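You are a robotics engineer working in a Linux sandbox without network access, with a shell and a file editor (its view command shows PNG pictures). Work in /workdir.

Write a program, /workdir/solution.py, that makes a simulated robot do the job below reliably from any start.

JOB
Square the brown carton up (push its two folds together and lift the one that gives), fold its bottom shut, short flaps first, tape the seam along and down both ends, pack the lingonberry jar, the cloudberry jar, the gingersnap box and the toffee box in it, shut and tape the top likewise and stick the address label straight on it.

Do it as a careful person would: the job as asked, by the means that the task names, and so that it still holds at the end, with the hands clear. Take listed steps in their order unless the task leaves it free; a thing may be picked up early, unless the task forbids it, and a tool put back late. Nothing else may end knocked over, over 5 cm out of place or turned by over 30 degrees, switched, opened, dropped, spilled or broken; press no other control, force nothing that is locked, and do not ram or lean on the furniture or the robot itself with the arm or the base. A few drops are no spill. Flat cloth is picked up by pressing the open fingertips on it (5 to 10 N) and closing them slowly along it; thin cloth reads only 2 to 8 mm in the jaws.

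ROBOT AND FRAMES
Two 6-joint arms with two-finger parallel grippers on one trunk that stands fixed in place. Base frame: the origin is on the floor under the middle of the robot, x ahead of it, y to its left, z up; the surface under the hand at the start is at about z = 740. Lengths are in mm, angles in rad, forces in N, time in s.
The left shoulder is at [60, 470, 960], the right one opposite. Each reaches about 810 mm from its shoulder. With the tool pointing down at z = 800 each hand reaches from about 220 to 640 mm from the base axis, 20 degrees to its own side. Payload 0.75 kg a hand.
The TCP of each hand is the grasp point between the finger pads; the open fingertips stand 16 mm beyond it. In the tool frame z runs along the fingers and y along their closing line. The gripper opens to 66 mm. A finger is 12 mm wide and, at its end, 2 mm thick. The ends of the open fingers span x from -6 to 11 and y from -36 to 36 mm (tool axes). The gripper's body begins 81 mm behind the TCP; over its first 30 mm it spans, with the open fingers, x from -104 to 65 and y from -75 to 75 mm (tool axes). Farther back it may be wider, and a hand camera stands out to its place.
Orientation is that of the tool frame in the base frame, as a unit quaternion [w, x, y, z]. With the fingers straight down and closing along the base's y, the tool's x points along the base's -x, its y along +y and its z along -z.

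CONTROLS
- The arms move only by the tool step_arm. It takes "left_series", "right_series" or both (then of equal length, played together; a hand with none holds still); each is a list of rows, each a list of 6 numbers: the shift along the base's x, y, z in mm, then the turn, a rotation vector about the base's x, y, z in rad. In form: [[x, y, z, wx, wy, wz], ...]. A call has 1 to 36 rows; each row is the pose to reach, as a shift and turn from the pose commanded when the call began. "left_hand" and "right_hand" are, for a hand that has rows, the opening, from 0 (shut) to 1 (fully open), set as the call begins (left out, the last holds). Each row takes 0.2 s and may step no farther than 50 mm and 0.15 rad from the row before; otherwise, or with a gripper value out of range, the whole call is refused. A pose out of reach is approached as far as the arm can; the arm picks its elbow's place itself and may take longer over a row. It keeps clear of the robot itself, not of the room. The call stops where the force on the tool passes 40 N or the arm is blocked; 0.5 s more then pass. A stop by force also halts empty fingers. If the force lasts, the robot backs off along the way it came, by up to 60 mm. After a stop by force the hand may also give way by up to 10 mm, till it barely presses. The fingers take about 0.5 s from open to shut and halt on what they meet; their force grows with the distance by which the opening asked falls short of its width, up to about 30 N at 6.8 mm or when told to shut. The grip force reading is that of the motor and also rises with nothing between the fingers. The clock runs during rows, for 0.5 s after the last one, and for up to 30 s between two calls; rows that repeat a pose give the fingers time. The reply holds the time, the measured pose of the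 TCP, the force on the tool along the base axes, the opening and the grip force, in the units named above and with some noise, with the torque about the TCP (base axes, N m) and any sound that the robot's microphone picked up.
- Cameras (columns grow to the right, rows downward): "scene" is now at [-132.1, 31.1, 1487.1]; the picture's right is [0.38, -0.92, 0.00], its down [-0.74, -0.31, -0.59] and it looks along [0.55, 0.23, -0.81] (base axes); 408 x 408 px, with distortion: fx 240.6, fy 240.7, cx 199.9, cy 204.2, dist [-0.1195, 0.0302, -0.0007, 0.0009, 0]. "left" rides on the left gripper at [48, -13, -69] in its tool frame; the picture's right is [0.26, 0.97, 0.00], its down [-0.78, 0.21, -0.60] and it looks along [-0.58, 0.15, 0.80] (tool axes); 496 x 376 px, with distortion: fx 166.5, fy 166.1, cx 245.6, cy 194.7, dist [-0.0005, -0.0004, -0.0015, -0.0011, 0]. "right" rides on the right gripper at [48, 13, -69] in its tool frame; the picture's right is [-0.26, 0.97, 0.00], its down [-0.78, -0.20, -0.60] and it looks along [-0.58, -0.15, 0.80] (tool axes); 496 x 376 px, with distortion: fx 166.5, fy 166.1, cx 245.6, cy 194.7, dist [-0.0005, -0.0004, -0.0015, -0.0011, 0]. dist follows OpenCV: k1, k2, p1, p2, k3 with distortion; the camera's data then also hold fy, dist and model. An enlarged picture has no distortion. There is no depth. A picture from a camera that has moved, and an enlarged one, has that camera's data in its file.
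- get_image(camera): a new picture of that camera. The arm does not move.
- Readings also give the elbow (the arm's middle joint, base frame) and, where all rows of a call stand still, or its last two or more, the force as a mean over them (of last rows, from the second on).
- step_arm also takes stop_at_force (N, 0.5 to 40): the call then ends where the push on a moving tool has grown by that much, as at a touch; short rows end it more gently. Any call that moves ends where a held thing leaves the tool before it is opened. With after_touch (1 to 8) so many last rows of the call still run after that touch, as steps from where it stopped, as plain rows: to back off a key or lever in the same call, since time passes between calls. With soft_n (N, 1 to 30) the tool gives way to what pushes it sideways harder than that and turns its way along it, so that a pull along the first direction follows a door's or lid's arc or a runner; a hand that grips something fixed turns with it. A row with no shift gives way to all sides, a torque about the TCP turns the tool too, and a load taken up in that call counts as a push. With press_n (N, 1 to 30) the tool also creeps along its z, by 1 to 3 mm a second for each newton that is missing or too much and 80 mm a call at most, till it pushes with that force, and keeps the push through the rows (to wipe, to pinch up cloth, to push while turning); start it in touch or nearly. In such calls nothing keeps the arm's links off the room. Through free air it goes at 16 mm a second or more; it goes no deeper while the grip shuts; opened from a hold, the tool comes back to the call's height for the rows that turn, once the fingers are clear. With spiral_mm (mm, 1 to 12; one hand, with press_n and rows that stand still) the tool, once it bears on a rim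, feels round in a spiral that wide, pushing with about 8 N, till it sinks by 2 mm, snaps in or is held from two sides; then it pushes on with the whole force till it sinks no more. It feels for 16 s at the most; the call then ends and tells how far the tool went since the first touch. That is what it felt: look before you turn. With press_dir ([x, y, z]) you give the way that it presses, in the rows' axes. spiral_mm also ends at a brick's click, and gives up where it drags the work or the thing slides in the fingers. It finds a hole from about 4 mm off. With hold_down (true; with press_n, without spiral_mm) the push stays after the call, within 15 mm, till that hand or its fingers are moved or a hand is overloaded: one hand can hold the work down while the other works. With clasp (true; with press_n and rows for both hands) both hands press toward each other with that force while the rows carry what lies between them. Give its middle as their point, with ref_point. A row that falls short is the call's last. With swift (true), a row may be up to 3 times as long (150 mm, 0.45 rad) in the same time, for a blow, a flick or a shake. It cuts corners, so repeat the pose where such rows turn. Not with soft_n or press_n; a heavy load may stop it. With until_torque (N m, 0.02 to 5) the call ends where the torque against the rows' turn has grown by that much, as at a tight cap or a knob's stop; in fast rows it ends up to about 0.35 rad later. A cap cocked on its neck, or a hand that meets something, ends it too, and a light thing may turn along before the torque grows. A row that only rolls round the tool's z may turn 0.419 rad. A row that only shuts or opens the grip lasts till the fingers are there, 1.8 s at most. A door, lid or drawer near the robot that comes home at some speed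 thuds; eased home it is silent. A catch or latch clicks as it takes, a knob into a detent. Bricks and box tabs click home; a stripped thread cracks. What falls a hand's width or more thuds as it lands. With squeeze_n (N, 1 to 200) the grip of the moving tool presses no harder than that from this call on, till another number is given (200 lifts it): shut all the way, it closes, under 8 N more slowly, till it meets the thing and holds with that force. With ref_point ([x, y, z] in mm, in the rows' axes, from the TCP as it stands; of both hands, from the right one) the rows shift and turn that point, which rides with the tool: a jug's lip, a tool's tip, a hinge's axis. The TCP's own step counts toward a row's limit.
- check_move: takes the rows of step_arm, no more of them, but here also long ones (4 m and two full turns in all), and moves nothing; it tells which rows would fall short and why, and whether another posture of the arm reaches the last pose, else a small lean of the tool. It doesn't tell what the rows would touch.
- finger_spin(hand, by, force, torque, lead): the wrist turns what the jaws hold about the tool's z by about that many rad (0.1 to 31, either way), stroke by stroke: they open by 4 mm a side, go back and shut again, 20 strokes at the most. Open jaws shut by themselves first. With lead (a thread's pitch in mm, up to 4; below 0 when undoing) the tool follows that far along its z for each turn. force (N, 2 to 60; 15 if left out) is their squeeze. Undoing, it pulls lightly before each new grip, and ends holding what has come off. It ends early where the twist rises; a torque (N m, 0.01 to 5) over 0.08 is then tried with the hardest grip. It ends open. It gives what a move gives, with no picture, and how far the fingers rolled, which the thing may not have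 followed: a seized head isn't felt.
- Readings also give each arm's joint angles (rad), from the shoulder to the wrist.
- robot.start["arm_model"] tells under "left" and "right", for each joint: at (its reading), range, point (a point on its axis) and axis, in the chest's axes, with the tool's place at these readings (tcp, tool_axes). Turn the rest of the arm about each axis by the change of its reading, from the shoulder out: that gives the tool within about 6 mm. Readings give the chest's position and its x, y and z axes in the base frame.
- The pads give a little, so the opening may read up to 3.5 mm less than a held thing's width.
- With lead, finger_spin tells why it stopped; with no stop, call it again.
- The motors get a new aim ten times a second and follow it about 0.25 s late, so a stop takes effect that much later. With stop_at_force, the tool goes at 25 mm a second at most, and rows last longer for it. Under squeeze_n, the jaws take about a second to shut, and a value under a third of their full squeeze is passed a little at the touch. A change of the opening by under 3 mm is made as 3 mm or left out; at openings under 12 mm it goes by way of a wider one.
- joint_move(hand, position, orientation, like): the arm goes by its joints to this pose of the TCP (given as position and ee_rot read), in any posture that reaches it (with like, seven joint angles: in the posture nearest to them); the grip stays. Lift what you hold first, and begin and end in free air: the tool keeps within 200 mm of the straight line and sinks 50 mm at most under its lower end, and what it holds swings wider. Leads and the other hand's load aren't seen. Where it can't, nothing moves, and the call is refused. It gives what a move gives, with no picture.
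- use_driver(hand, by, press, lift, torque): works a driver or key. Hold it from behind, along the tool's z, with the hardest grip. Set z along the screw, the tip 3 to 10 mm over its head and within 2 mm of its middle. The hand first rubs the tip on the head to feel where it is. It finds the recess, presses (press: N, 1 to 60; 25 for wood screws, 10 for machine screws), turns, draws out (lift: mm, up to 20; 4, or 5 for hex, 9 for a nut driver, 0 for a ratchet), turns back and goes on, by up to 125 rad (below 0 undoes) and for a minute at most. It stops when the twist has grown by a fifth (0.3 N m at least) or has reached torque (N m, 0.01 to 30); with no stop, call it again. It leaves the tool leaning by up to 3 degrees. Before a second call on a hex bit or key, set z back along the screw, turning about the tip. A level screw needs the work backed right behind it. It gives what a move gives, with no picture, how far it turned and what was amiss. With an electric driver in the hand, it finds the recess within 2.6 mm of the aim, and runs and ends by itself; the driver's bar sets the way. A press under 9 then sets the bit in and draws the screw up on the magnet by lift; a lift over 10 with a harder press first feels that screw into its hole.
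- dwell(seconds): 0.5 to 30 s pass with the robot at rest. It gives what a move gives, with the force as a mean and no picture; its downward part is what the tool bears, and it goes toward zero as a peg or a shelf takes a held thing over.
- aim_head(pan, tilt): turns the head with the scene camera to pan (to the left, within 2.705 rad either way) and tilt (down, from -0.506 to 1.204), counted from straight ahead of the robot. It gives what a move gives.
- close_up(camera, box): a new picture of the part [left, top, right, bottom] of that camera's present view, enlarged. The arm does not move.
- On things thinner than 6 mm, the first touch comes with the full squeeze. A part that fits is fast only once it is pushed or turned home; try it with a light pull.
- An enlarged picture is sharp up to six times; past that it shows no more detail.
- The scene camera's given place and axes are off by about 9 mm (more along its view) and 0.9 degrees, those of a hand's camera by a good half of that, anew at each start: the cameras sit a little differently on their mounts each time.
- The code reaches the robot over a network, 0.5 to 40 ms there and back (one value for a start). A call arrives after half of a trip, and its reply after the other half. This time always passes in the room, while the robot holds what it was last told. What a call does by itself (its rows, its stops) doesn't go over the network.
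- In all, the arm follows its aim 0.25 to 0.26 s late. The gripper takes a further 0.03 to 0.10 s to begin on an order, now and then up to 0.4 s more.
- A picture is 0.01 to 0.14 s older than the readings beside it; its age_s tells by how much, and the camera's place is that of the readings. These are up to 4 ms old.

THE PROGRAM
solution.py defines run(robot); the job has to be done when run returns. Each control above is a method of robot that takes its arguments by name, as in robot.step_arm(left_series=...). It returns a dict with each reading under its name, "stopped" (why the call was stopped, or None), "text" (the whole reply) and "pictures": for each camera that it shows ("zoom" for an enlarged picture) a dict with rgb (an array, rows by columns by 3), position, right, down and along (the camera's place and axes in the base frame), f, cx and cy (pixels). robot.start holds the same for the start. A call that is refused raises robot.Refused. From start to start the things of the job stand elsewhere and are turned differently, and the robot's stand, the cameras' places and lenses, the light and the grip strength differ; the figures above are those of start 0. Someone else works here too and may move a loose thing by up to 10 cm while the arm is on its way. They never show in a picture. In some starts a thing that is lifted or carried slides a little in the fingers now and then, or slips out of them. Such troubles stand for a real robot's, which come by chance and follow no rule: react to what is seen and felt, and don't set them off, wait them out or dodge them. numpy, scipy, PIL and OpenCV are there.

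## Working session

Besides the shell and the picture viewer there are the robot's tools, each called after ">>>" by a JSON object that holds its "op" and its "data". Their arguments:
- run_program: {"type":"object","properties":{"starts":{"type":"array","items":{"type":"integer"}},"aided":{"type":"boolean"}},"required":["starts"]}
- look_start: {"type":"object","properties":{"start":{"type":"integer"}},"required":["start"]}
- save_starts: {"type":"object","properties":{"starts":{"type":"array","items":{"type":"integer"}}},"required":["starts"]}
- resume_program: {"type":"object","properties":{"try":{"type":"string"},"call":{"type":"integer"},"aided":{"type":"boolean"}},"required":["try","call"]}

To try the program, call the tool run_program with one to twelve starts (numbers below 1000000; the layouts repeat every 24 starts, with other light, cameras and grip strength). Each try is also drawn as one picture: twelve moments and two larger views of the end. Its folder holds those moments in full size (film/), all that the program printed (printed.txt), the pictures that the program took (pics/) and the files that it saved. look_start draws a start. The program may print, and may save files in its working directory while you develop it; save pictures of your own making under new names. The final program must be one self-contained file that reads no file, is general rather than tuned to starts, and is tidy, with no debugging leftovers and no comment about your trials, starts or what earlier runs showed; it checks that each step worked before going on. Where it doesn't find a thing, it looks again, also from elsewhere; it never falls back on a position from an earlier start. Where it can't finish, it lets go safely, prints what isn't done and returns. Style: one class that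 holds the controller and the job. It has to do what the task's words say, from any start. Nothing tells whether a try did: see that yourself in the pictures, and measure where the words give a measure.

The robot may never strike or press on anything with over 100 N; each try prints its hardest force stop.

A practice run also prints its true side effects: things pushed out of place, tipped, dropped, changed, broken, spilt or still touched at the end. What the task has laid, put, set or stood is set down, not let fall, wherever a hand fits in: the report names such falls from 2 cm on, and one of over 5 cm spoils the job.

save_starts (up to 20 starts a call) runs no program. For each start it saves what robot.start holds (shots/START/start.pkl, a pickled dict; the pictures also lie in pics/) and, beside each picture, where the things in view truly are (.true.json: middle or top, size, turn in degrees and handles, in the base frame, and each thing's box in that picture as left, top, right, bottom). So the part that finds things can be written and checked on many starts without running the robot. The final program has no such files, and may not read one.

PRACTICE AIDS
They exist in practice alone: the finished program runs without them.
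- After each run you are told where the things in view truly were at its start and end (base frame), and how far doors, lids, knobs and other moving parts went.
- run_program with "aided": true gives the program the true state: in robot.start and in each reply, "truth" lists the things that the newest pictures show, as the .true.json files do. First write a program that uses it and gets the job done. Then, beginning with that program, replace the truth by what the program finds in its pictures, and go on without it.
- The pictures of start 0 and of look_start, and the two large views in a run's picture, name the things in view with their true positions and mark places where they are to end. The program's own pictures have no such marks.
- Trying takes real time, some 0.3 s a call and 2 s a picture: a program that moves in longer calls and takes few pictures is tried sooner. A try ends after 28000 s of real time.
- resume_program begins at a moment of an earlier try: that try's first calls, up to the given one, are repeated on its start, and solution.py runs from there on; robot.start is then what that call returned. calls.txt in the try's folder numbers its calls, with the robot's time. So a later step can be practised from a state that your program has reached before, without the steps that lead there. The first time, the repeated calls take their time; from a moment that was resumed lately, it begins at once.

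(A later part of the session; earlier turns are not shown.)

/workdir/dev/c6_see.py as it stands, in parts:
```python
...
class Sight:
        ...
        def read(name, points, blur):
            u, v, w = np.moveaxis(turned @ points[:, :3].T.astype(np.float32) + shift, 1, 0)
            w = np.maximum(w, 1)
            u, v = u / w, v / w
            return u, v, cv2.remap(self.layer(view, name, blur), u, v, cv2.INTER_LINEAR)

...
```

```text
truly, at the end (base frame, mm): brown carton middle [409.0, -88.0, 792.0], turned -54.0 degrees; lingonberry jar middle [329.0, -151.0, 776.0], turned -151.0 degrees; address label middle [328.0, -144.0, 845.0], turned -143.0 degrees; blue tape gun middle [408.0, -472.0, 769.0], turned 7.0 degrees; brown carton right top flap middle [391.0, -187.0, 839.0], turned to 89.9 degrees (shut 90.0, open 0.0); brown carton back top flap middle [325.0, -156.0, 843.0], turned to 90.2 degrees (shut 90.0, open 0.0); brown carton right wall middle [413.0, -215.0, 792.0], turned to 87.9 degrees (shut 90.0, open 0.0)
truly, parts that move: brown carton left bottom flap turns from 90 (shut) to 0 (open) degrees: 0 at the start, 0 to 154.6 on the way, 89.7 at the end; brown carton left wall turns from 90 (shut) to 0 (open) degrees: 2 at the start, 2 to 135.1 on the way, 87.9 at the end; brown carton front bottom flap turns from 90 (shut) to 0 (open) degrees: 0 at the start, -1 to 90.5 on the way, 90 at the end; brown carton left top flap turns from 90 (shut) to 0 (open) degrees: 0 at the start, 0 to 131.2 on the way, 89.9 at the end; brown carton front top flap turns from 90 (shut) to 0 (open) degrees: 0 at the start, -105.6 to 90.9 on the way, 90.2 at the end; brown carton back bottom flap turns from 90 (shut) to 0 (open) degrees: 0 at the start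, -1.3 to 90.5 on the way, 90 at the end; brown carton back wall turns from 90 (shut) to 0 (open) degrees: 178 at the start, 45 to 178 on the way, 92.1 at the end; brown carton back top flap turns from 90 (shut) to 0 (open) degrees: 0 at the start, -110.1 to 90.4 on the way, 90.2 at the end
The carton is packed, taped and labelled.

start 304: the program ran to its end; ended at 356 s after 241 calls; force stops 0; side effects: none; picture: runs/141_start304/film.png
truly, at the start (base frame, mm): brown carton middle [347.0, -225.0, 742.0], turned -119.0 degrees; lingonberry jar middle [326.0, 111.0, 781.0], turned -89.0 degrees; brown carton inside top [308.0, -203.0, 813.0], turned -119.0 degrees; cloudberry jar middle [329.0, 1.0, 781.0], turned -89.0 degrees; gingersnap box middle [240.0, 109.0, 768.0], turned -89.0 degrees; toffee box middle [242.0, -1.0, 765.0], turned -89.0 degrees; address label middle [474.0, 16.0, 815.0], turned -78.0 degrees; preserve board middle [286.0, 55.0, 744.0], turned -89.0 degrees; label feeder middle [499.0, 21.0, 777.0], turned -78.0 degrees; brown carton back top flap middle [355.0, -389.0, 751.0], turned to 0.0 degrees (shut 90.0, open 0.0); brown carton front top flap middle [423.0, -266.0, 742.0], turned to 0.0 degrees (shut 90.0, open 0.0); brown carton back wall middle [279.0, -347.0, 751.0], turned to 178.0 degrees (shut 90.0, open 0.0); brown carton left top flap middle [434.0, -238.0, 748.0], turned to 0.0 degrees (shut 90.0, open 0.0); brown carton left bottom flap middle [289.0, -158.0, 748.0], turned to 0.0 degrees (shut 90.0, open 0.0); brown carton left wall middle [362.0, -198.0, 748.0], turned to 2.0 degrees (shut 90.0, open 0.0); brown carton front bottom flap middle [271.0, -183.0, 742.0], turned to 0.0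 degrees (shut 90.0, open 0.0)
truly, at the end (base frame, mm): brown carton middle [403.0, -172.0, 742.0], turned -72.0 degrees; lingonberry jar middle [326.0, 111.0, 781.0], turned -89.0 degrees; brown carton inside top [361.0, -186.0, 813.0], turned -72.0 degrees; cloudberry jar middle [329.0, 2.0, 781.0], turned -91.0 degrees; gingersnap box middle [240.0, 109.0, 768.0], turned -89.0 degrees; toffee box middle [242.0, -1.0, 765.0], turned -89.0 degrees; address label middle [474.0, 16.0, 815.0], turned -78.0 degrees; blue tape gun middle [370.0, -685.0, 769.0], turned 8.0 degrees; brown carton back bottom flap middle [363.0, -331.0, 757.0], turned to 0.0 degrees (shut 90.0, open 0.0); brown carton back wall middle [445.0, -305.0, 757.0], turned to 175.4 degrees (shut 90.0, open 0.0)
truly, parts that move: brown carton back top flap turns from 90 (shut) to 0 (open) degrees: 0 at the start, 0 to 0 on the way, 0 at the end; brown carton front top flap turns from 90 (shut) to 0 (open) degrees: 0 at the start, 0 to 0.3 on the way, 0.2 at the end; brown carton back wall turns from 90 (shut) to 0 (open) degrees: 178 at the start, 124 to 178 on the way, 175.4 at the end; brown carton left top flap turns from 90 (shut) to 0 (open) degrees: 0 at the start, 0 to 0.6 on the way, 0.1 at the end; brown carton left bottom flap turns from 90 (shut) to 0 (open) degrees: 0 at the start, 0 to 0 on the way, 0 at the end; brown carton left wall turns from 90 (shut) to 0 (open) degrees: 2 at the start, 2 to 56 on the way, 4.6 at the end; brown carton front bottom flap turns from 90 (shut) to 0 (open) degrees: 0 at the start, 0 to 0.2 on the way, 0.1 at the end; brown carton back bottom flap turns from 90 (shut) to 0 (open) degrees: 0 at the start, 0 to 0 on the way, 0 at the end
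Mishap: there is no room to square the carton up.
Mishap: there is no room to square the carton up.
Mishap: there is no room to square the carton up.
Not done: square the carton up, shut and tape the bottom, pack the gingersnap box, pack the toffee box, pack the lingonberry jar, pack the cloudberry jar, shut and tape the top, stick the label on.

start 305: the program ran to its end; ended at 1361 s after 689 calls; force stops 0; side effects: none; picture: runs/141_start305/film.png
truly, at the start (base frame, mm): brown carton middle [320.0, -175.0, 742.0], turned -73.0 degrees; lingonberry jar middle [326.0, 196.0, 781.0], turned -87.0 degrees; brown carton inside top [277.0, -189.0, 813.0], turned -73.0 degrees; cloudberry jar middle [331.0, 86.0, 781.0], turned -87.0 degrees; gingersnap box middle [239.0, 192.0, 768.0], turned -87.0 degrees; toffee box middle [244.0, 83.0, 765.0], turned -87.0 degrees; address label middle [446.0, 111.0, 815.0], turned -115.0 degrees; preserve board middle [286.0, 139.0, 744.0], turned -87.0 degrees; label feeder middle [470.0, 100.0, 777.0], turned -115.0 degrees; brown carton back wall middle [361.0, -309.0, 751.0], turned to 178.0 degrees (shut 90.0, open 0.0); brown carton left wall middle [311.0, -147.0, 748.0], turned to 2.0 degrees (shut 90.0, open 0.0); brown carton left top flap middle [389.0, -122.0, 748.0], turned to 0.0 degrees (shut 90.0, open 0.0); brown carton front top flap middle [402.0, -150.0, 742.0], turned to 0.0 degrees (shut 90.0, open 0.0); brown carton back top flap middle [444.0, -283.0, 751.0], turned to 0.0 degrees (shut 90.0, open 0.0); brown carton left bottom flap middle [232.0, -171.0, 748.0], turned to 0.0 degrees (shut 90.0, open 0.0); brown carton front bottom flap middle [237.0, -201.0, 742.0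], turned to 0.0 degrees (shut 90.0, open 0.0)
truly, at the end (base frame, mm): brown carton middle [411.0, -81.0, 792.0], turned -55.0 degrees; cloudberry jar middle [331.0, -141.0, 776.0], turned -95.0 degrees; address label middle [325.0, -135.0, 845.0], turned -146.0 degrees; blue tape gun middle [377.0, -562.0, 769.0], turned 20.0 degrees; brown carton right top flap middle [390.0, -179.0, 839.0], turned to 89.9 degrees (shut 90.0, open 0.0); brown carton right wall middle [411.0, -208.0, 792.0], turned to 87.6 degrees (shut 90.0, open 0.0); brown carton back top flap middle [325.0, -147.0, 843.0], turned to 90.3 degrees (shut 90.0, open 0.0)
truly, parts that move: brown carton back wall turns from 90 (shut) to 0 (open) degrees: 178 at the start, 45 to 178 on the way, 92.4 at the end; brown carton left wall turns from 90 (shut) to 0 (open) degrees: 2 at the start, 2 to 135.1 on the way, 87.6 at the end; brown carton left top flap turns from 90 (shut) to 0 (open) degrees: 0 at the start, 0 to 132.5 on the way, 89.9 at the end; brown carton front top flap turns from 90 (shut) to 0 (open) degrees: 0 at the start, -105.7 to 90.8 on the way, 90.2 at the end; brown carton back top flap turns from 90 (shut) to 0 (open) degrees: 0 at the start, -112.4 to 90.4 on the way, 90.3 at the end; brown carton left bottom flap turns from 90 (shut) to 0 (open) degrees: 0 at the start, 0 to 155.6 on the way, 89.7 at the end; brown carton front bottom flap turns from 90 (shut) to 0 (open) degrees: 0 at the start, -1.7 to 90.5 on the way, 90 at the end; brown carton back bottom flap turns from 90 (shut) to 0 (open) degrees: 0 at the start, -1.5 to 90.7 on the way, 90 at the end
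The carton is packed, taped and labelled.

start 306: the program ran to its end; ended at 1174 s after 609 calls; force stops 0; side effects: none; picture: runs/141_start306/film.png
truly, at the start (base frame, mm): brown carton middle [403.0, -3.0, 742.0], turned -100.0 degrees; lingonberry jar middle [371.0, 348.0, 781.0], turned -89.0 degrees; brown carton inside top [359.0, 5.0, 813.0], turned -100.0 degrees; cloudberry jar middle [373.0, 238.0, 781.0], turned -89.0 degrees; gingersnap box middle [284.0, 346.0, 768.0], turned -89.0 degrees; toffee box middle [286.0, 236.0, 765.0], turned -89.0 degrees; address label middle [515.0, 246.0, 815.0], turned -110.0 degrees; brown carton left bottom flap middle [327.0, 41.0, 748.0], turned to 0.0 degrees (shut 90.0, open 0.0); brown carton left wall middle [408.0, 27.0, 748.0], turned to 2.0 degrees (shut 90.0, open 0.0); brown carton front bottom flap middle [318.0, 12.0, 742.0], turned to 0.0 degrees (shut 90.0, open 0.0); brown carton left top flap middle [489.0, 13.0, 748.0], turned to 0.0 degrees (shut 90.0, open 0.0); brown carton front top flap middle [488.0, -18.0, 742.0], turned to 0.0 degrees (shut 90.0, open 0.0); brown carton back bottom flap middle [294.0, -126.0, 751.0], turned to 0.0 degrees (shut 90.0, open 0.0); brown carton back wall middle [379.0, -141.0, 751.0], turned to 178.0 degrees (shut 90.0, open 0.0); brown carton back top flap middle [464.0, -155.0, 751.0], turned to 0.0 degrees (shut 90.0, open 0.0); label feeder middle [540.0, 237.0, 777.0], turned -110.0 degrees
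truly, at the end (base frame, mm): brown carton middle [382.0, -63.0, 792.0], turned -57.0 degrees; lingonberry jar middle [302.0, -119.0, 776.0], turned -102.0 degrees; address label middle [300.0, -117.0, 845.0], turned -147.0 degrees; preserve board middle [330.0, 292.0, 744.0], turned -89.0 degrees; blue tape gun middle [483.0, -355.0, 769.0], turned 17.0 degrees; brown carton right top flap middle [358.0, -161.0, 839.0], turned to 90.0 degrees (shut 90.0, open 0.0); brown carton right wall middle [378.0, -190.0, 792.0], turned to 87.3 degrees (shut 90.0, open 0.0)
truly, parts that move: brown carton left bottom flap turns from 90 (shut) to 0 (open) degrees: 0 at the start, -2.6 to 153.4 on the way, 89.7 at the end; brown carton left wall turns from 90 (shut) to 0 (open) degrees: 2 at the start, 2 to 135.1 on the way, 87.3 at the end; brown carton front bottom flap turns from 90 (shut) to 0 (open) degrees: 0 at the start, -6.6 to 90.4 on the way, 90 at the end; brown carton left top flap turns from 90 (shut) to 0 (open) degrees: 0 at the start, 0 to 135.8 on the way, 90 at the end; brown carton front top flap turns from 90 (shut) to 0 (open) degrees: 0 at the start, -106.4 to 90.7 on the way, 90.2 at the end; brown carton back bottom flap turns from 90 (shut) to 0 (open) degrees: 0 at the start, -1.3 to 90.4 on the way, 90 at the end; brown carton back wall turns from 90 (shut) to 0 (open) degrees: 178 at the start, 45 to 178 on the way, 92.7 at the end; brown carton back top flap turns from 90 (shut) to 0 (open) degrees: 0 at the start, -113.9 to 90.4 on the way, 90.3 at the end
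The carton is packed, taped and labelled.

start 307: the program ran to its end; ended at 1269 s after 687 calls; force stops 0; side effects: none; picture: runs/141_start307/film.png
truly, at the start (base frame, mm): brown carton middle [380.0, 26.0, 742.0], turned -79.0 degrees; lingonberry jar middle [319.0, 361.0, 781.0], turned -88.0 degrees; brown carton inside top [336.0, 17.0, 813.0], turned -79.0 degrees; cloudberry jar middle [322.0, 251.0, 781.0], turned -88.0 degrees; gingersnap box middle [232.0, 358.0, 768.0], turned -88.0 degrees; toffee box middle [235.0, 248.0, 765.0], turned -88.0 degrees; address label middle [467.0, 262.0, 815.0], turned -111.0 degrees; brown carton left wall middle [374.0, 55.0, 748.0], turned to 2.0 degrees (shut 90.0, open 0.0); brown carton left bottom flap middle [293.0, 39.0, 748.0], turned to 0.0 degrees (shut 90.0, open 0.0); brown carton front bottom flap middle [295.0, 9.0, 742.0], turned to 0.0 degrees (shut 90.0, open 0.0); brown carton back wall middle [407.0, -111.0, 751.0], turned to 178.0 degrees (shut 90.0, open 0.0); brown carton back bottom flap middle [323.0, -128.0, 751.0], turned to 0.0 degrees (shut 90.0, open 0.0); brown carton left top flap middle [455.0, 71.0, 748.0], turned to 0.0 degrees (shut 90.0, open 0.0); brown carton front top flap middle [465.0, 43.0, 742.0], turned to 0.0 degrees (shut 90.0, open 0.0); brown carton back top flap middle [492.0, -95.0, 751.0], turned to 0.0 degrees (shut 90.0, open 0.0); preserve board middle [278.0, 304.0, 744.0], turned -88.0 degrees
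truly, at the end (base frame, mm): brown carton middle [402.0, -78.0, 792.0], turned -59.0 degrees; lingonberry jar middle [321.0, -132.0, 776.0], turned -106.0 degrees; address label middle [314.0, -128.0, 845.0], turned -150.0 degrees; blue tape gun middle [376.0, -439.0, 769.0], turned 14.0 degrees; preserve board middle [278.0, 304.0, 744.0], turned -88.0 degrees; brown carton right top flap middle [376.0, -175.0, 839.0], turned to 89.9 degrees (shut 90.0, open 0.0); brown carton right wall middle [395.0, -204.0, 792.0], turned to 88.2 degrees (shut 90.0, open 0.0); yellow t-shirt middle [607.0, -619.0, 781.0], its own corners (two of the hem, then the upper outer ends) [[611.0, -683.0, 745.0], [611.0, -630.0, 745.0], [710.0, -599.0, 745.0], [531.0, -676.0, 745.0]], the middle of its top edge [618.0, -554.0, 746.0], 18% lying open; brown carton back top flap middle [312.0, -138.0, 843.0], turned to 90.3 degrees (shut 90.0, open 0.0)
truly, parts that move: brown carton left wall turns from 90 (shut) to 0 (open) degrees: 2 at the start, 2 to 135.1 on the way, 88.2 at the end; brown carton left bottom flap turns from 90 (shut) to 0 (open) degrees: 0 at the start, 0 to 150 on the way, 89.7 at the end; brown carton front bottom flap turns from 90 (shut) to 0 (open) degrees: 0 at the start, -1.5 to 90.5 on the way, 90 at the end; brown carton back wall turns from 90 (shut) to 0 (open) degrees: 178 at the start, 45 to 178 on the way, 91.8 at the end; brown carton back bottom flap turns from 90 (shut) to 0 (open) degrees: 0 at the start, -1.5 to 90.5 on the way, 90 at the end; brown carton left top flap turns from 90 (shut) to 0 (open) degrees: 0 at the start, -4.3 to 132.5 on the way, 89.9 at the end; brown carton front top flap turns from 90 (shut) to 0 (open) degrees: 0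 at the start, -105.3 to 90.9 on the way, 90.2 at the end; brown carton back top flap turns from 90 (shut) to 0 (open) degrees: 0 at the start, -113.1 to 90.4 on the way, 90.3 at the end
The carton is packed, taped and labelled.

start 308: the program ran to its end; ended at 1134 s after 579 calls; force stops 0; side effects: none; picture: runs/141_start308/film.png
truly, at the start (base frame, mm): brown carton middle [438.0, -160.0, 742.0], turned -75.0 degrees; lingonberry jar middle [434.0, 190.0, 781.0], turned -93.0 degrees; brown carton inside top [395.0, -171.0, 813.0], turned -75.0 degrees; cloudberry jar middle [429.0, 80.0, 781.0], turned -93.0 degrees; gingersnap box middle [347.0, 194.0, 768.0], turned -93.0 degrees; toffee box middle [342.0, 84.0, 765.0], turned -93.0 degrees; address label middle [537.0, 179.0, 815.0], turned -87.0 degrees; preserve board middle [389.0, 137.0, 744.0], turned -93.0 degrees; brown carton left bottom flap middle [351.0, -152.0, 748.0], turned to 0.0 degrees (shut 90.0, open 0.0); brown carton front bottom flap middle [355.0, -182.0, 742.0], turned to 0.0 degrees (shut 90.0, open 0.0); label feeder middle [563.0, 180.0, 777.0], turned -87.0 degrees; brown carton left wall middle [430.0, -131.0, 748.0], turned to 2.0 degrees (shut 90.0, open 0.0); brown carton left top flap middle [510.0, -110.0, 748.0], turned to 0.0 degrees (shut 90.0, open 0.0); brown carton back bottom flap middle [391.0, -317.0, 751.0], turned to 0.0 degrees (shut 90.0, open 0.0); brown carton front top flap middle [522.0, -138.0, 742.0], turned to 0.0 degrees (shut 90.0, open 0.0); brown carton back wall middle [474.0, -295.0, 751.0], turned to 178.0 degrees (shut 90.0, open 0.0)
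truly, at the end (base frame, mm): brown carton middle [411.0, -80.0, 792.0], turned -54.0 degrees; lingonberry jar middle [331.0, -144.0, 776.0], turned -62.0 degrees; address label middle [331.0, -136.0, 845.0], turned -144.0 degrees; blue tape gun middle [459.0, -489.0, 769.0], turned 11.0 degrees; brown carton right top flap middle [393.0, -179.0, 839.0], turned to 90.0 degrees (shut 90.0, open 0.0); brown carton right wall middle [415.0, -207.0, 792.0], turned to 87.5 degrees (shut 90.0, open 0.0); brown carton back top flap middle [327.0, -148.0, 843.0], turned to 90.3 degrees (shut 90.0, open 0.0)
truly, parts that move: brown carton left bottom flap turns from 90 (shut) to 0 (open) degrees: 0 at the start, -3 to 153.2 on the way, 89.7 at the end; brown carton front bottom flap turns from 90 (shut) to 0 (open) degrees: 0 at the start, -1.3 to 90.5 on the way, 90 at the end; brown carton left wall turns from 90 (shut) to 0 (open) degrees: 2 at the start, 2 to 135.1 on the way, 87.5 at the end; brown carton left top flap turns from 90 (shut) to 0 (open) degrees: 0 at the start, 0 to 135.2 on the way, 90 at the end; brown carton back bottom flap turns from 90 (shut) to 0 (open) degrees: 0 at the start, -1.7 to 90.6 on the way, 90 at the end; brown carton front top flap turns from 90 (shut) to 0 (open) degrees: 0 at the start, -105.6 to 90.8 on the way, 90.2 at the end; brown carton back wall turns from 90 (shut) to 0 (open) degrees: 178 at the start, 45 to 178 on the way, 92.5 at the end; brown carton back top flap turns from 90 (shut) to 0 (open) degrees: 0 at the start, -115 to 90.4 on the way, 90.3 at the end
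The carton is packed, taped and labelled.

start 309: the program ran to its end; ended at 1166 s after 592 calls; force stops 0; side effects: none; picture: runs/141_start309/film.png
truly, at the start (base frame, mm): lingonberry jar middle [483.0, 163.0, 781.0], turned -97.0 degrees; brown carton inside top [444.0, -216.0, 813.0], turned -75.0 degrees; cloudberry jar middle [469.0, 54.0, 781.0], turned -97.0 degrees; gingersnap box middle [397.0, 174.0, 768.0], turned -97.0 degrees; toffee box middle [383.0, 65.0, 765.0], turned -97.0 degrees; address label middle [592.0, 36.0, 815.0], turned -81.0 degrees; brown carton left bottom flap middle [400.0, -197.0, 748.0], turned to 0.0 degrees (shut 90.0, open 0.0); brown carton front bottom flap middle [403.0, -227.0, 742.0], turned to 0.0 degrees (shut 90.0, open 0.0); brown carton left wall middle [479.0, -176.0, 748.0], turned to 2.0 degrees (shut 90.0, open 0.0); brown carton back bottom flap middle [439.0, -362.0, 751.0], turned to 0.0 degrees (shut 90.0, open 0.0); brown carton back wall middle [522.0, -340.0, 751.0], turned to 178.0 degrees (shut 90.0, open 0.0); brown carton left top flap middle [559.0, -155.0, 748.0], turned to 0.0 degrees (shut 90.0, open 0.0); brown carton front top flap middle [570.0, -183.0, 742.0], turned to 0.0 degrees (shut 90.0, open 0.0); brown carton back top flap middle [606.0, -318.0, 751.0], turned to 0.0 degrees (shut 90.0, open 0.0)
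truly, at the end (base frame, mm): brown carton middle [442.0, -96.0, 792.0], turned -55.0 degrees; lingonberry jar middle [366.0, -154.0, 776.0], turned -147.0 degrees; address label middle [364.0, -151.0, 845.0], turned -146.0 degrees; blue tape gun middle [486.0, -534.0, 769.0], turned 6.0 degrees; brown carton right top flap middle [422.0, -195.0, 839.0], turned to 89.9 degrees (shut 90.0, open 0.0); brown carton back top flap middle [358.0, -163.0, 843.0], turned to 90.2 degrees (shut 90.0, open 0.0); brown carton right wall middle [444.0, -223.0, 792.0], turned to 87.2 degrees (shut 90.0, open 0.0)
truly, parts that move: brown carton left bottom flap turns from 90 (shut) to 0 (open) degrees: 0 at the start, 0 to 156.4 on the way, 89.7 at the end; brown carton front bottom flap turns from 90 (shut) to 0 (open) degrees: 0 at the start, -1.5 to 90.4 on the way, 90 at the end; brown carton left wall turns from 90 (shut) to 0 (open) degrees: 2 at the start, 2 to 135.1 on the way, 87.2 at the end; brown carton back bottom flap turns from 90 (shut) to 0 (open) degrees: 0 at the start, -1.8 to 90.4 on the way, 90 at the end; brown carton back wall turns from 90 (shut) to 0 (open) degrees: 178 at the start, 45 to 178 on the way, 92.8 at the end; brown carton left top flap turns from 90 (shut) to 0 (open) degrees: 0 at the start, 0 to 133.5 on the way, 89.9 at the end; brown carton front top flap turns from 90 (shut) to 0 (open) degrees: 0 at the start, -108.8 to 90.7 on the way, 90.2 at the end; brown carton back top flap turns from 90 (shut) to 0 (open) degrees: 0 at the start, -107.6 to 90.4 on the way, 90.2 at the end
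The carton is packed, taped and labelled.

start 310: the program ran to its end; ended at 1174 s after 602 calls; force stops 0; side effects: none; picture: runs/141_start310/film.png
truly, at the start (base frame, mm): brown carton middle [380.0, -128.0, 742.0], turned -105.0 degrees; lingonberry jar middle [336.0, 235.0, 781.0], turned -76.0 degrees; brown carton inside top [337.0, -117.0, 813.0], turned -105.0 degrees; cloudberry jar middle [363.0, 128.0, 781.0], turned -76.0 degrees; gingersnap box middle [251.0, 213.0, 768.0], turned -76.0 degrees; toffee box middle [279.0, 106.0, 765.0], turned -76.0 degrees; address label middle [520.0, 124.0, 815.0], turned -119.0 degrees; brown carton left wall middle [388.0, -99.0, 748.0], turned to 2.0 degrees (shut 90.0, open 0.0); brown carton left top flap middle [468.0, -121.0, 748.0], turned to 0.0 degrees (shut 90.0, open 0.0); brown carton front top flap middle [463.0, -151.0, 742.0], turned to 0.0 degrees (shut 90.0, open 0.0); brown carton left bottom flap middle [309.0, -78.0, 748.0], turned to 0.0 degrees (shut 90.0, open 0.0); brown carton front bottom flap middle [297.0, -106.0, 742.0], turned to 0.0 degrees (shut 90.0, open 0.0); brown carton back wall middle [343.0, -263.0, 751.0], turned to 178.0 degrees (shut 90.0, open 0.0); brown carton back top flap middle [426.0, -286.0, 751.0], turned to 0.0 degrees (shut 90.0, open 0.0); brown carton back bottom flap middle [260.0, -240.0, 751.0], turned to 0.0 degrees (shut 90.0, open 0.0); preserve board middle [309.0, 171.0, 744.0], turned -76.0 degrees
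truly, at the end (base frame, mm): brown carton middle [410.0, -84.0, 792.0], turned -56.0 degrees; lingonberry jar middle [326.0, -136.0, 776.0], turned -139.0 degrees; address label middle [324.0, -135.0, 845.0], turned -146.0 degrees; blue tape gun middle [408.0, -549.0, 769.0], turned 0.0 degrees; brown carton right top flap middle [388.0, -180.0, 839.0], turned to 89.9 degrees (shut 90.0, open 0.0); brown carton right wall middle [408.0, -209.0, 792.0], turned to 88.7 degrees (shut 90.0, open 0.0); brown carton back top flap middle [322.0, -147.0, 843.0], turned to 90.2 degrees (shut 90.0, open 0.0)
truly, parts that move: brown carton left wall turns from 90 (shut) to 0 (open) degrees: 2 at the start, 2 to 135.1 on the way, 88.7 at the end; brown carton left top flap turns from 90 (shut) to 0 (open) degrees: 0 at the start, 0 to 132.2 on the way, 89.9 at the end; brown carton front top flap turns from 90 (shut) to 0 (open) degrees: 0 at the start, -100.7 to 91 on the way, 90.2 at the end; brown carton left bottom flap turns from 90 (shut) to 0 (open) degrees: 0 at the start, 0 to 147.6 on the way, 89.7 at the end; brown carton front bottom flap turns from 90 (shut) to 0 (open) degrees: 0 at the start, -1 to 90.6 on the way, 90 at the end; brown carton back wall turns from 90 (shut) to 0 (open) degrees: 178 at the start, 45 to 178 on the way, 91.3 at the end; brown carton back top flap turns from 90 (shut) to 0 (open) degrees: 0 at the start, -112.2 to 90.5 on the way, 90.2 at the end; brown carton back bottom flap turns from 90 (shut) to 0 (open) degrees: 0 at the start, -1.5 to 90.7 on the way, 90 at the end
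The carton is packed, taped and labelled.

start 311: the program ran to its end; ended at 1157 s after 615 calls; force stops 0; side effects: none; picture: runs/141_start311/film.png
truly, at the start (base frame, mm): brown carton middle [467.0, -70.0, 742.0], turned -73.0 degrees; lingonberry jar middle [378.0, 345.0, 781.0], turned -89.0 degrees; brown carton inside top [424.0, -83.0, 813.0], turned -73.0 degrees; cloudberry jar middle [380.0, 235.0, 781.0], turned -89.0 degrees; gingersnap box middle [291.0, 343.0, 768.0], turned -89.0 degrees; toffee box middle [293.0, 233.0, 765.0], turned -89.0 degrees; address label middle [497.0, 199.0, 815.0], turned -103.0 degrees; preserve board middle [337.0, 289.0, 744.0], turned -89.0 degrees; label feeder middle [522.0, 193.0, 777.0], turned -103.0 degrees; brown carton left bottom flap middle [379.0, -65.0, 748.0], turned to 0.0 degrees (shut 90.0, open 0.0); brown carton front bottom flap middle [384.0, -95.0, 742.0], turned to 0.0 degrees (shut 90.0, open 0.0); brown carton left wall middle [458.0, -41.0, 748.0], turned to 2.0 degrees (shut 90.0, open 0.0); brown carton back bottom flap middle [425.0, -229.0, 751.0], turned to 0.0 degrees (shut 90.0, open 0.0); brown carton left top flap middle [537.0, -17.0, 748.0], turned to 0.0 degrees (shut 90.0, open 0.0); brown carton back wall middle [508.0, -203.0, 751.0], turned to 178.0 degrees (shut 90.0, open 0.0); brown carton front top flap middle [549.0, -44.0, 742.0], turned to 0.0 degrees (shut 90.0, open 0.0)
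truly, at the end (base frame, mm): brown carton middle [393.0, -82.0, 792.0], turned -54.0 degrees; lingonberry jar middle [311.0, -145.0, 776.0], turned -99.0 degrees; address label middle [312.0, -137.0, 845.0], turned -144.0 degrees; blue tape gun middle [479.0, -405.0, 769.0], turned 12.0 degrees; preserve board middle [337.0, 289.0, 744.0], turned -89.0 degrees; brown carton right top flap middle [374.0, -182.0, 839.0], turned to 89.9 degrees (shut 90.0, open 0.0); brown carton right wall middle [396.0, -210.0, 792.0], turned to 87.2 degrees (shut 90.0, open 0.0); brown carton back top flap middle [309.0, -151.0, 843.0], turned to 90.2 degrees (shut 90.0, open 0.0)
truly, parts that move: brown carton left bottom flap turns from 90 (shut) to 0 (open) degrees: 0 at the start, 0 to 157.4 on the way, 89.7 at the end; brown carton front bottom flap turns from 90 (shut) to 0 (open) degrees: 0 at the start, -1.9 to 90.4 on the way, 90 at the end; brown carton left wall turns from 90 (shut) to 0 (open) degrees: 2 at the start, 2 to 135.1 on the way, 87.2 at the end; brown carton back bottom flap turns from 90 (shut) to 0 (open) degrees: 0 at the start, -1.5 to 90.4 on the way, 90 at the end; brown carton left top flap turns from 90 (shut) to 0 (open) degrees: 0 at the start, 0 to 135.4 on the way, 89.9 at the end; brown carton back wall turns from 90 (shut) to 0 (open) degrees: 178 at the start, 45 to 178 on the way, 92.8 at the end; brown carton front top flap turns from 90 (shut) to 0 (open) degrees: 0 at the start, -105.8 to 90.7 on the way, 90.2 at the end; brown carton back top flap turns from 90 (shut) to 0 (open) degrees: 0 at the start, -112.4 to 90.5 on the way, 90.2 at the end
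The carton is packed, taped and labelled.
```

```bash
cd /workdir; ls runs/141_start304 runs/141_start304/film; ls runs/141_start304/pics | wc -l; cmp solution.py dev/final_v3.py && echo same; cat dev/im.py; python3 -c "
from PIL import Image
import glob
for f in sorted(glob.glob('runs/141_start300/film/*'))+['runs/141_start300/film.png']: print(f, Image.open(f).size if f.endswith(('png','jpg')) else '')"
```

```text
runs/141_start304:
calls.txt
film
film.png
pics
printed.txt
solution.py

runs/141_start304/film:
00_0s.png
01_19s.png
02_41s.png
03_96s.png
04_117s.png
05_138s.png
06_155s.png
07_188s.png
08_220s.png
09_259s.png
10_308s.png
11_356s.png
132
same
"""im.py cols size files..."""
import sys
from PIL import Image,ImageDraw
c,s=int(sys.argv[1]),int(sys.argv[2]); fs=sys.argv[3:]
W=Image.new('RGB',(c*s,s*((len(fs)+c-1)//c)))
for i,f in enumerate(fs):
    m=Image.open(f).convert('RGB'); k=s/max(m.size); m=m.resize((int(m.width*k),int(m.height*k)),Image.LANCZOS); ImageDraw.Draw(m).text((4,4),'/'.join(f.split('/')[-2:]),fill=(255,255,0)); W.paste(m,(s*(i%c),s*(i//c)))
W.save('/workdir/pics/m.png')
runs/141_start300/film/00_0s.png (640, 400)
runs/141_start300/film/01_34s.png (640, 400)
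runs/141_start300/film/02_107s.png (640, 400)
runs/141_start300/film/03_151s.png (640, 400)
runs/141_start300/film/04_222s.png (640, 400)
runs/141_start300/film/05_322s.png (640, 400)
runs/141_start300/film/06_502s.png (640, 400)
runs/141_start300/film/07_704s.png (640, 400)
runs/141_start300/film/08_915s.png (640, 400)
runs/141_start300/film/09_1077s.png (640, 400)
runs/141_start300/film/10_1266s.png (640, 400)
runs/141_start300/film/11_1464s.png (640, 400)
runs/141_start300/film.png (1280, 1000)
```

View /workdir/runs/141_start304/film.png

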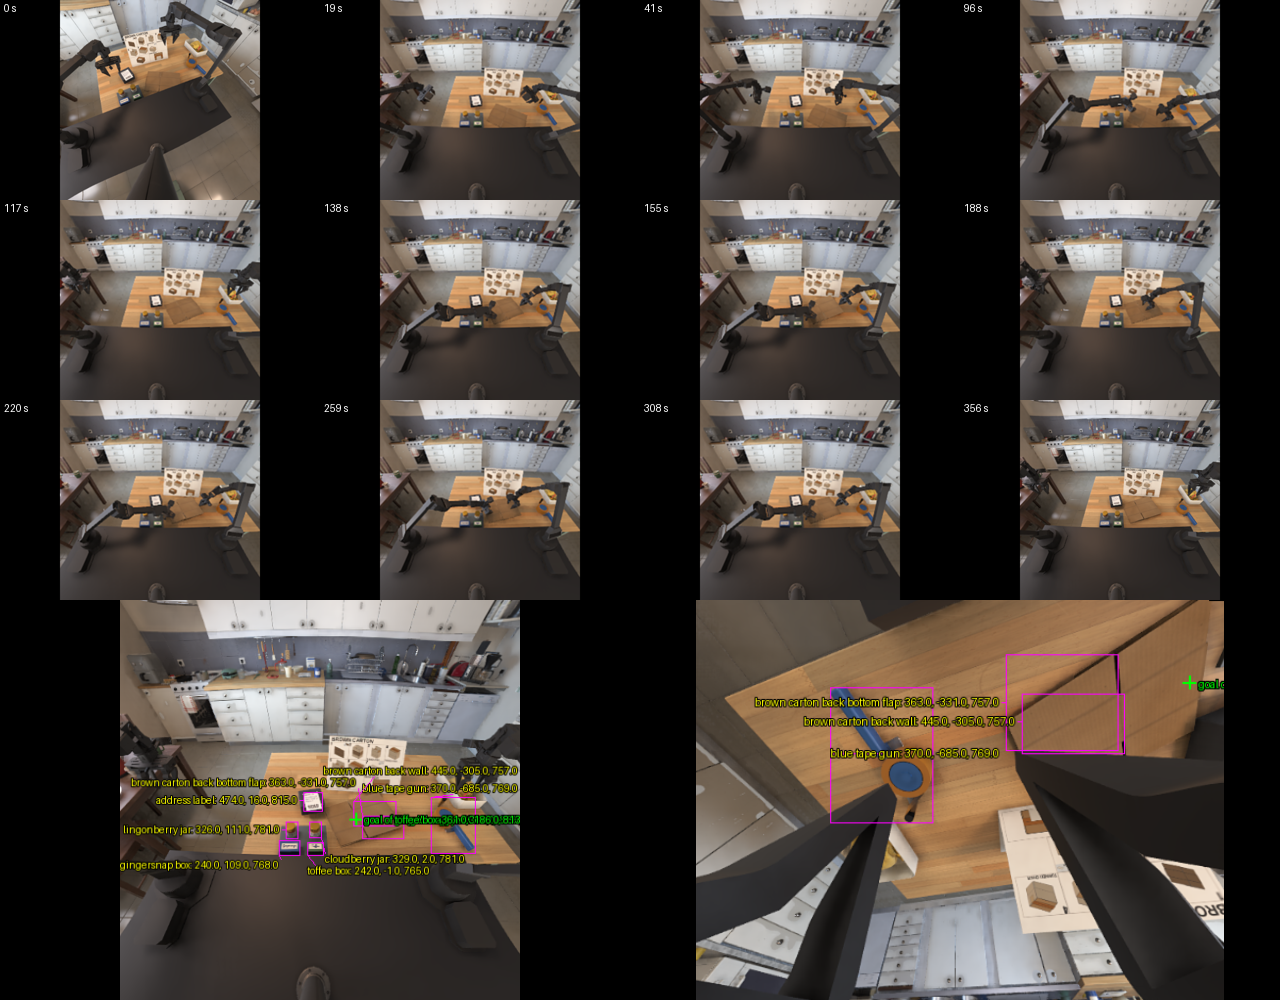

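```bash
cd /workdir; for s in 300 301 302; do ls runs/141_start$s/pics | grep png | tail -6 | tr '\n' ' '; echo; done; sed -n 1,60p dev/z15.py; grep -n "def is_taped" -A32 dev/c8_look.py; cut -c1-150 runs/141_start304/calls.txt | sed -n '40,245p' | awk '{print}' | grep -v "step_arm" | head -70
```

```text
746_zoom.png 760_zoom.png 761_zoom.png 762_zoom.png 802_zoom.png 803_zoom.png 
700_zoom.png 706_zoom.png 707_zoom.png 708_zoom.png 745_zoom.png 746_zoom.png 
628_zoom.png 641_zoom.png 642_zoom.png 643_zoom.png 681_zoom.png 682_zoom.png 
"""rectified ends: z15.py RUNDIR..."""
import sys,glob,pickle,runpy,numpy as np,cv2
g=runpy.run_path('/workdir/solution.py'); globals().update({k:v for k,v in g.items() if not k.startswith('__')})
rows=[]
for D in sum([sorted(glob.glob('/workdir/runs/'+a)) for a in sys.argv[1:]],[]):
    F=sorted(glob.glob(D+'/d*_tape.pkl')); row=[]; done={}
    for f in F:
        d=pickle.load(open(f,'rb')); c=d['prior']; v=d['view']; head=v['position'][2]>1400
        z,y=np.mgrid[-8:84:.6,-45:45:.6]; x=np.full_like(y,-END if head else END)
        grid=c['floor'][0]+np.dstack([x,y,c['top']-z])@c['floor'][1].T
        im=resample(v,grid).astype(float); im=np.clip(im*150/np.percentile(im,85),0,255).astype(np.uint8)
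        for k in(0,25,50): im[int((k+8)/.6),:12]=(0,255,0)
        done[c['top']<150,not head]=im
    im=np.vstack([done.get(k,np.zeros((154,150,3),np.uint8)) for k in((0,0),(0,1),(1,0),(1,1))]); cv2.putText(im,D[-3:],(50,14),0,.5,(255,255,0)); rows.append(np.pad(im,((0,0),(0,3),(0,0))))
cv2.imwrite('/workdir/pics/m.png',np.hstack(rows)[...,::-1])
185:    def is_taped(self):
186-        """Whether the tape lies along the seam and down both ends; the head can't see the right one."""
187-        top, floor = self.carton['top'], self.carton['floor']
188-        view = self.look(self.carton['frame'][0], 380)
189-        if not self.shows_tape(view, [(x, 0, top) for x in range(-90, 91, 20)]):
190-            return False
191-        self.set_carton(self.with_flaps(90, LONG + SHORT))
192-        left, right = ([(x, 0, top - z) for z in (12, 21, 30)] for x in (-END, END))
193-        if not self.shows_tape(view, left):
194-            return False
195-        ways = ((a, {'right': [within(floor, (vec(END + 130 * cos(a), 130 * sin(a), top + z), tool(a + 180, 62))) for z in (110, 100)]})
196-                for a in (-40, -25, -55, -10))
197-        self.begin(self.pick('look at the tape', ways, 66, carton_boxes(self.carton))[2], 66)
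198-        view = self.look_by('right')
199-        self.park('right')
200-        return self.shows_tape(view, right) or self.tries['tape', top] > 1
201-
202-    def is_packed(self, name, view):
203-        """Whether an item that was let go in the carton shows there, or else nowhere outside it."""
204-        score = self.seek(view, name, self.things[name], 30)[0]
205-        self.note_packed(name, score)
206-        if score < 0.35:
207-            with contextlib.suppress(Failed):
208-                self.see(name)
209-        return (np.abs(relative(self.carton['floor'], self.things[name])[0][:2]) < (100, 70)).all()
210-
211-    def feeder_is_bare(self):
212-        label = self.things['label']
213-        view = self.look(label[0], 300)
214-        white = sample(view, self.layer(view, 'white', 2), moved(label, rectangle(-34, -25, 34, 53, 0))).mean()
215-        self.note_feeder(view, white)
216-        return white < 0.45
217-
40 60.6 s close_up
41 60.7 s close_up
42 60.7 s close_up
44 95.9 s close_up
56 117.4 s close_up
58 122.5 s close_up
86 155.4 s dwell
90 160.8 s close_up
94 171.9 s close_up
96 176.2 s close_up
109 193.2 s close_up
111 198.6 s close_up
138 229.7 s dwell
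140 232.3 s close_up
147 251.2 s close_up
149 256.7 s close_up
162 275.0 s close_up
164 280.4 s close_up
194 315.6 s close_up
199 324.7 s close_up
207 334.4 s close_up
208 334.7 s close_up
209 334.8 s close_up
210 334.9 s close_up
211 334.9 s close_up
212 335.0 s close_up
213 335.1 s close_up
221 344.7 s close_up
222 345.0 s close_up
223 345.1 s close_up
224 345.1 s close_up
225 345.2 s close_up
226 345.3 s close_up
227 345.4 s close_up
235 355.0 s close_up
236 355.4 s close_up
237 355.4 s close_up
238 355.5 s close_up
239 355.6 s close_up
240 355.7 s close_up
241 355.8 s close_up
```

```bash
cd /workdir; fs=""; for s in 300 301 302 303 305 306 307 308 309 310 311; do f=$(ls runs/141_start$s/pics/*zoom*.png | tail -1); fs="$fs $f"; done; python3 dev/im.py 4 420 $fs; echo $fs
```

```text
runs/141_start300/pics/803_zoom.png runs/141_start301/pics/746_zoom.png runs/141_start302/pics/682_zoom.png runs/141_start303/pics/626_zoom.png runs/141_start305/pics/744_zoom.png runs/141_start306/pics/663_zoom.png runs/141_start307/pics/746_zoom.png runs/141_start308/pics/630_zoom.png runs/141_start309/pics/644_zoom.png runs/141_start310/pics/657_zoom.png runs/141_start311/pics/670_zoom.png
```

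View /workdir/pics/m.png

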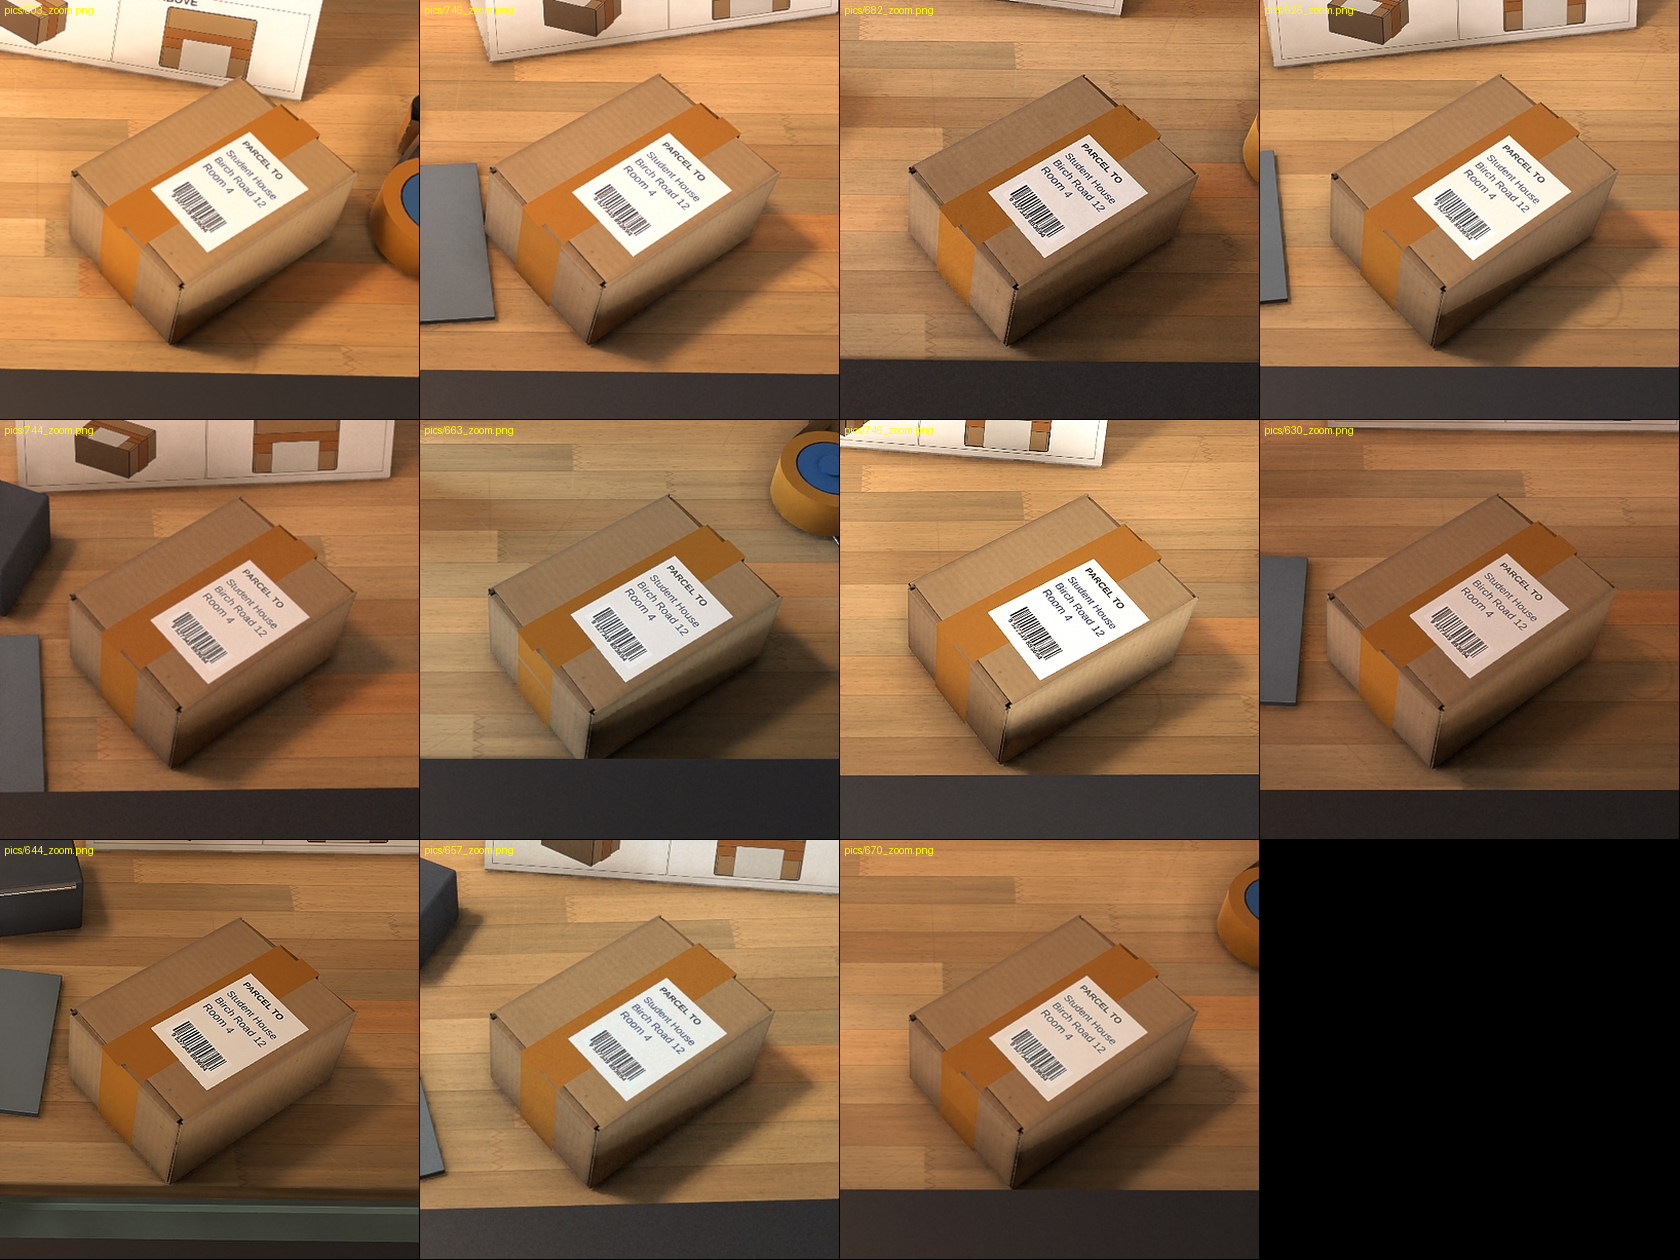

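```bash
cd /workdir; python3 - <<'EOF'
import glob,json,numpy as np,cv2,os
from PIL import Image
S=[300,301,302,303,305,306,307,308,309,310,311]
d='runs/141_start302/pics/'
fs=sorted(os.listdir(d)); print([f for f in fs if f.endswith('png') and 'zoom' not in f][-40:])
print(open(d+[f for f in fs if f.endswith('json')][-1]).read()[:600])
EOF
grep -n "def look_by" -A14 dev/*.py | grep -v "final\|merged" | head -30; sed -n 1,8p runs/141_start302/calls.txt; grep -c . runs/141_start302/calls.txt; grep "get_image" runs/141_start302/calls.txt | tr '\n' ';'
```

```text
['329_left.png', '344_right.png', '346_right.png', '357_right.png', '363_left.png', '365_left.png', '381_right.png', '383_right.png', '394_right.png', '402_right.png', '404_right.png', '407_left.png', '411_right.png', '413_right.png', '416_left.png', '419_right.png', '422_left.png', '424_left.png', '427_right.png', '429_right.png', '432_left.png', '434_left.png', '440_left.png', '442_left.png', '456_right.png', '458_right.png', '471_right.png', '476_left.png', '479_left.png', '494_right.png', '497_right.png', '509_right.png', '541_right.png', '543_right.png', '548_right.png', '558_right.png', '592_right.png', '604_right.png', '610_right.png', '622_right.png']
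{"position": [-120.3, -0.1, 1494.4], "right": [-0.0014, -1.0, 0.0], "down": [-0.7502, 0.0011, -0.6612], "along": [0.6612, -0.0009, -0.7502], "f": 862.5, "cx": 67.4, "cy": 66.4, "age_s": 0.043}
dev/c8_look.py:29:    def look_by(self, hand):
dev/c8_look.py-30-        return self.prepared(self.corrected(hand, self.picture(hand)), hand if hand in self.wood else 'scene')
dev/c8_look.py-31-
dev/c8_look.py-32-    def views_from_above(self, point):
dev/c8_look.py-33-        """Pictures from the hands, each with the spot that it shows best: of a point, and then of the rest of the table."""
dev/c8_look.py-34-        spots = sorted(itertools.product((330, 560), range(-600, 601, 240)), key=lambda s: math.dist(s, point[:2]))
dev/c8_look.py-35-        for x, y in [point[:2], *spots]:
dev/c8_look.py-36-            hand, spot = 'left' if y > 0 else 'right', vec(x, y, point[2])
dev/c8_look.py-37-            heading = bearing(spot - shoulder_of(hand))
dev/c8_look.py-38-            ways = ((None, {hand: [raised((spot - back * rz(heading)[:, 0], tool(heading, dip)), z) for z in (height + 5, height)]})
dev/c8_look.py-39-                    for back, height, dip in ((0, 230, 92), (40, 220, 82), (110, 200, 66), (190, 200, 55)))
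dev/c8_look.py-40-            with contextlib.suppress(Failed):
dev/c8_look.py-41-                self.begin(self.pick('look from above', ways, 66, self.world['carton'])[2], 66)
dev/c8_look.py-42-                yield self.look_by(hand), spot
dev/c8_look.py-43-
--
--
--
--
dev/z8.py:14:    def look_by(s,h): pass
dev/z8.py-15-    def park(s,*a): pass
dev/z8.py-16-    def is_packed(s,*a): return True
dev/z8.py-17-    def see_carton(s): pass
dev/z8.py-18-for i in map(int,sys.argv[1:]):
dev/z8.py-19-    b=world(i); b.__class__=P; b.init_job(); b.log=[]; t=time.time(); b.taped={BOTTOM_UP}
dev/z8.py-20-    b.set_carton(standing_carton(360,-150,-50,UPRIGHT,SPLAYED))
dev/z8.py-21-    try:
dev/z8.py-22-        while len(b.packed)<4:
dev/z8.py-23-            k='pack',b.unpacked()[0]; b.tries[k]+=1
dev/z8.py-24-            if b.tries[k]>8: raise Failed('tries')
1 3.4 s step_arm
2 4.6 s aim_head
3 4.6 s get_image
4 4.6 s close_up
5 4.7 s close_up
6 4.7 s close_up
7 4.7 s close_up
8 10.6 s step_arm
615
3 4.6 s get_image;9 10.6 s get_image;10 11.2 s get_image;12 14.6 s get_image;13 15.0 s get_image;15 18.3 s get_image;16 18.6 s get_image;18 21.4 s get_image;19 21.8 s get_image;21 26.0 s get_image;22 26.4 s get_image;24 31.7 s get_image;25 32.1 s get_image;27 34.9 s get_image;28 35.4 s get_image;31 42.2 s get_image;32 42.6 s get_image;35 52.2 s get_image;36 52.5 s get_image;145 263.1 s get_image;147 264.2 s get_image;153 274.7 s get_image;163 304.3 s get_image;195 366.0 s get_image;207 386.1 s get_image;212 406.0 s get_image;224 427.1 s get_image;279 545.4 s get_image;281 546.4 s get_image;295 577.4 s get_image;297 578.4 s get_image;307 602.8 s get_image;313 615.4 s get_image;315 616.4 s get_image;330 649.0 s get_image;332 650.0 s get_image;342 672.0 s get_image;350 680.0 s get_image;352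 681.3 s get_image;355 687.8 s get_image;358 694.0 s get_image;360 696.3 s get_image;363 701.2 s get_image;366 706.6 s get_image;369 710.9 s get_image;371 712.8 s get_image;374 717.0 s get_image;376 718.9 s get_image;379 722.9 s get_image;381 724.9 s get_image;386 731.3 s get_image;388 732.3 s get_image;402 758.2 s get_image;404 759.2 s get_image;416 783.0 s get_image;421 789.6 s get_image;424 791.9 s get_image;438 819.3 s get_image;441 821.6 s get_image;453 846.0 s get_image;483 920.3 s get_image;485 921.3 s get_image;490 932.2 s get_image;499 960.8 s get_image;532 1024.6 s get_image;544 1044.0 s get_image;549 1063.7 s get_image;561 1086.3 s get_image;
```

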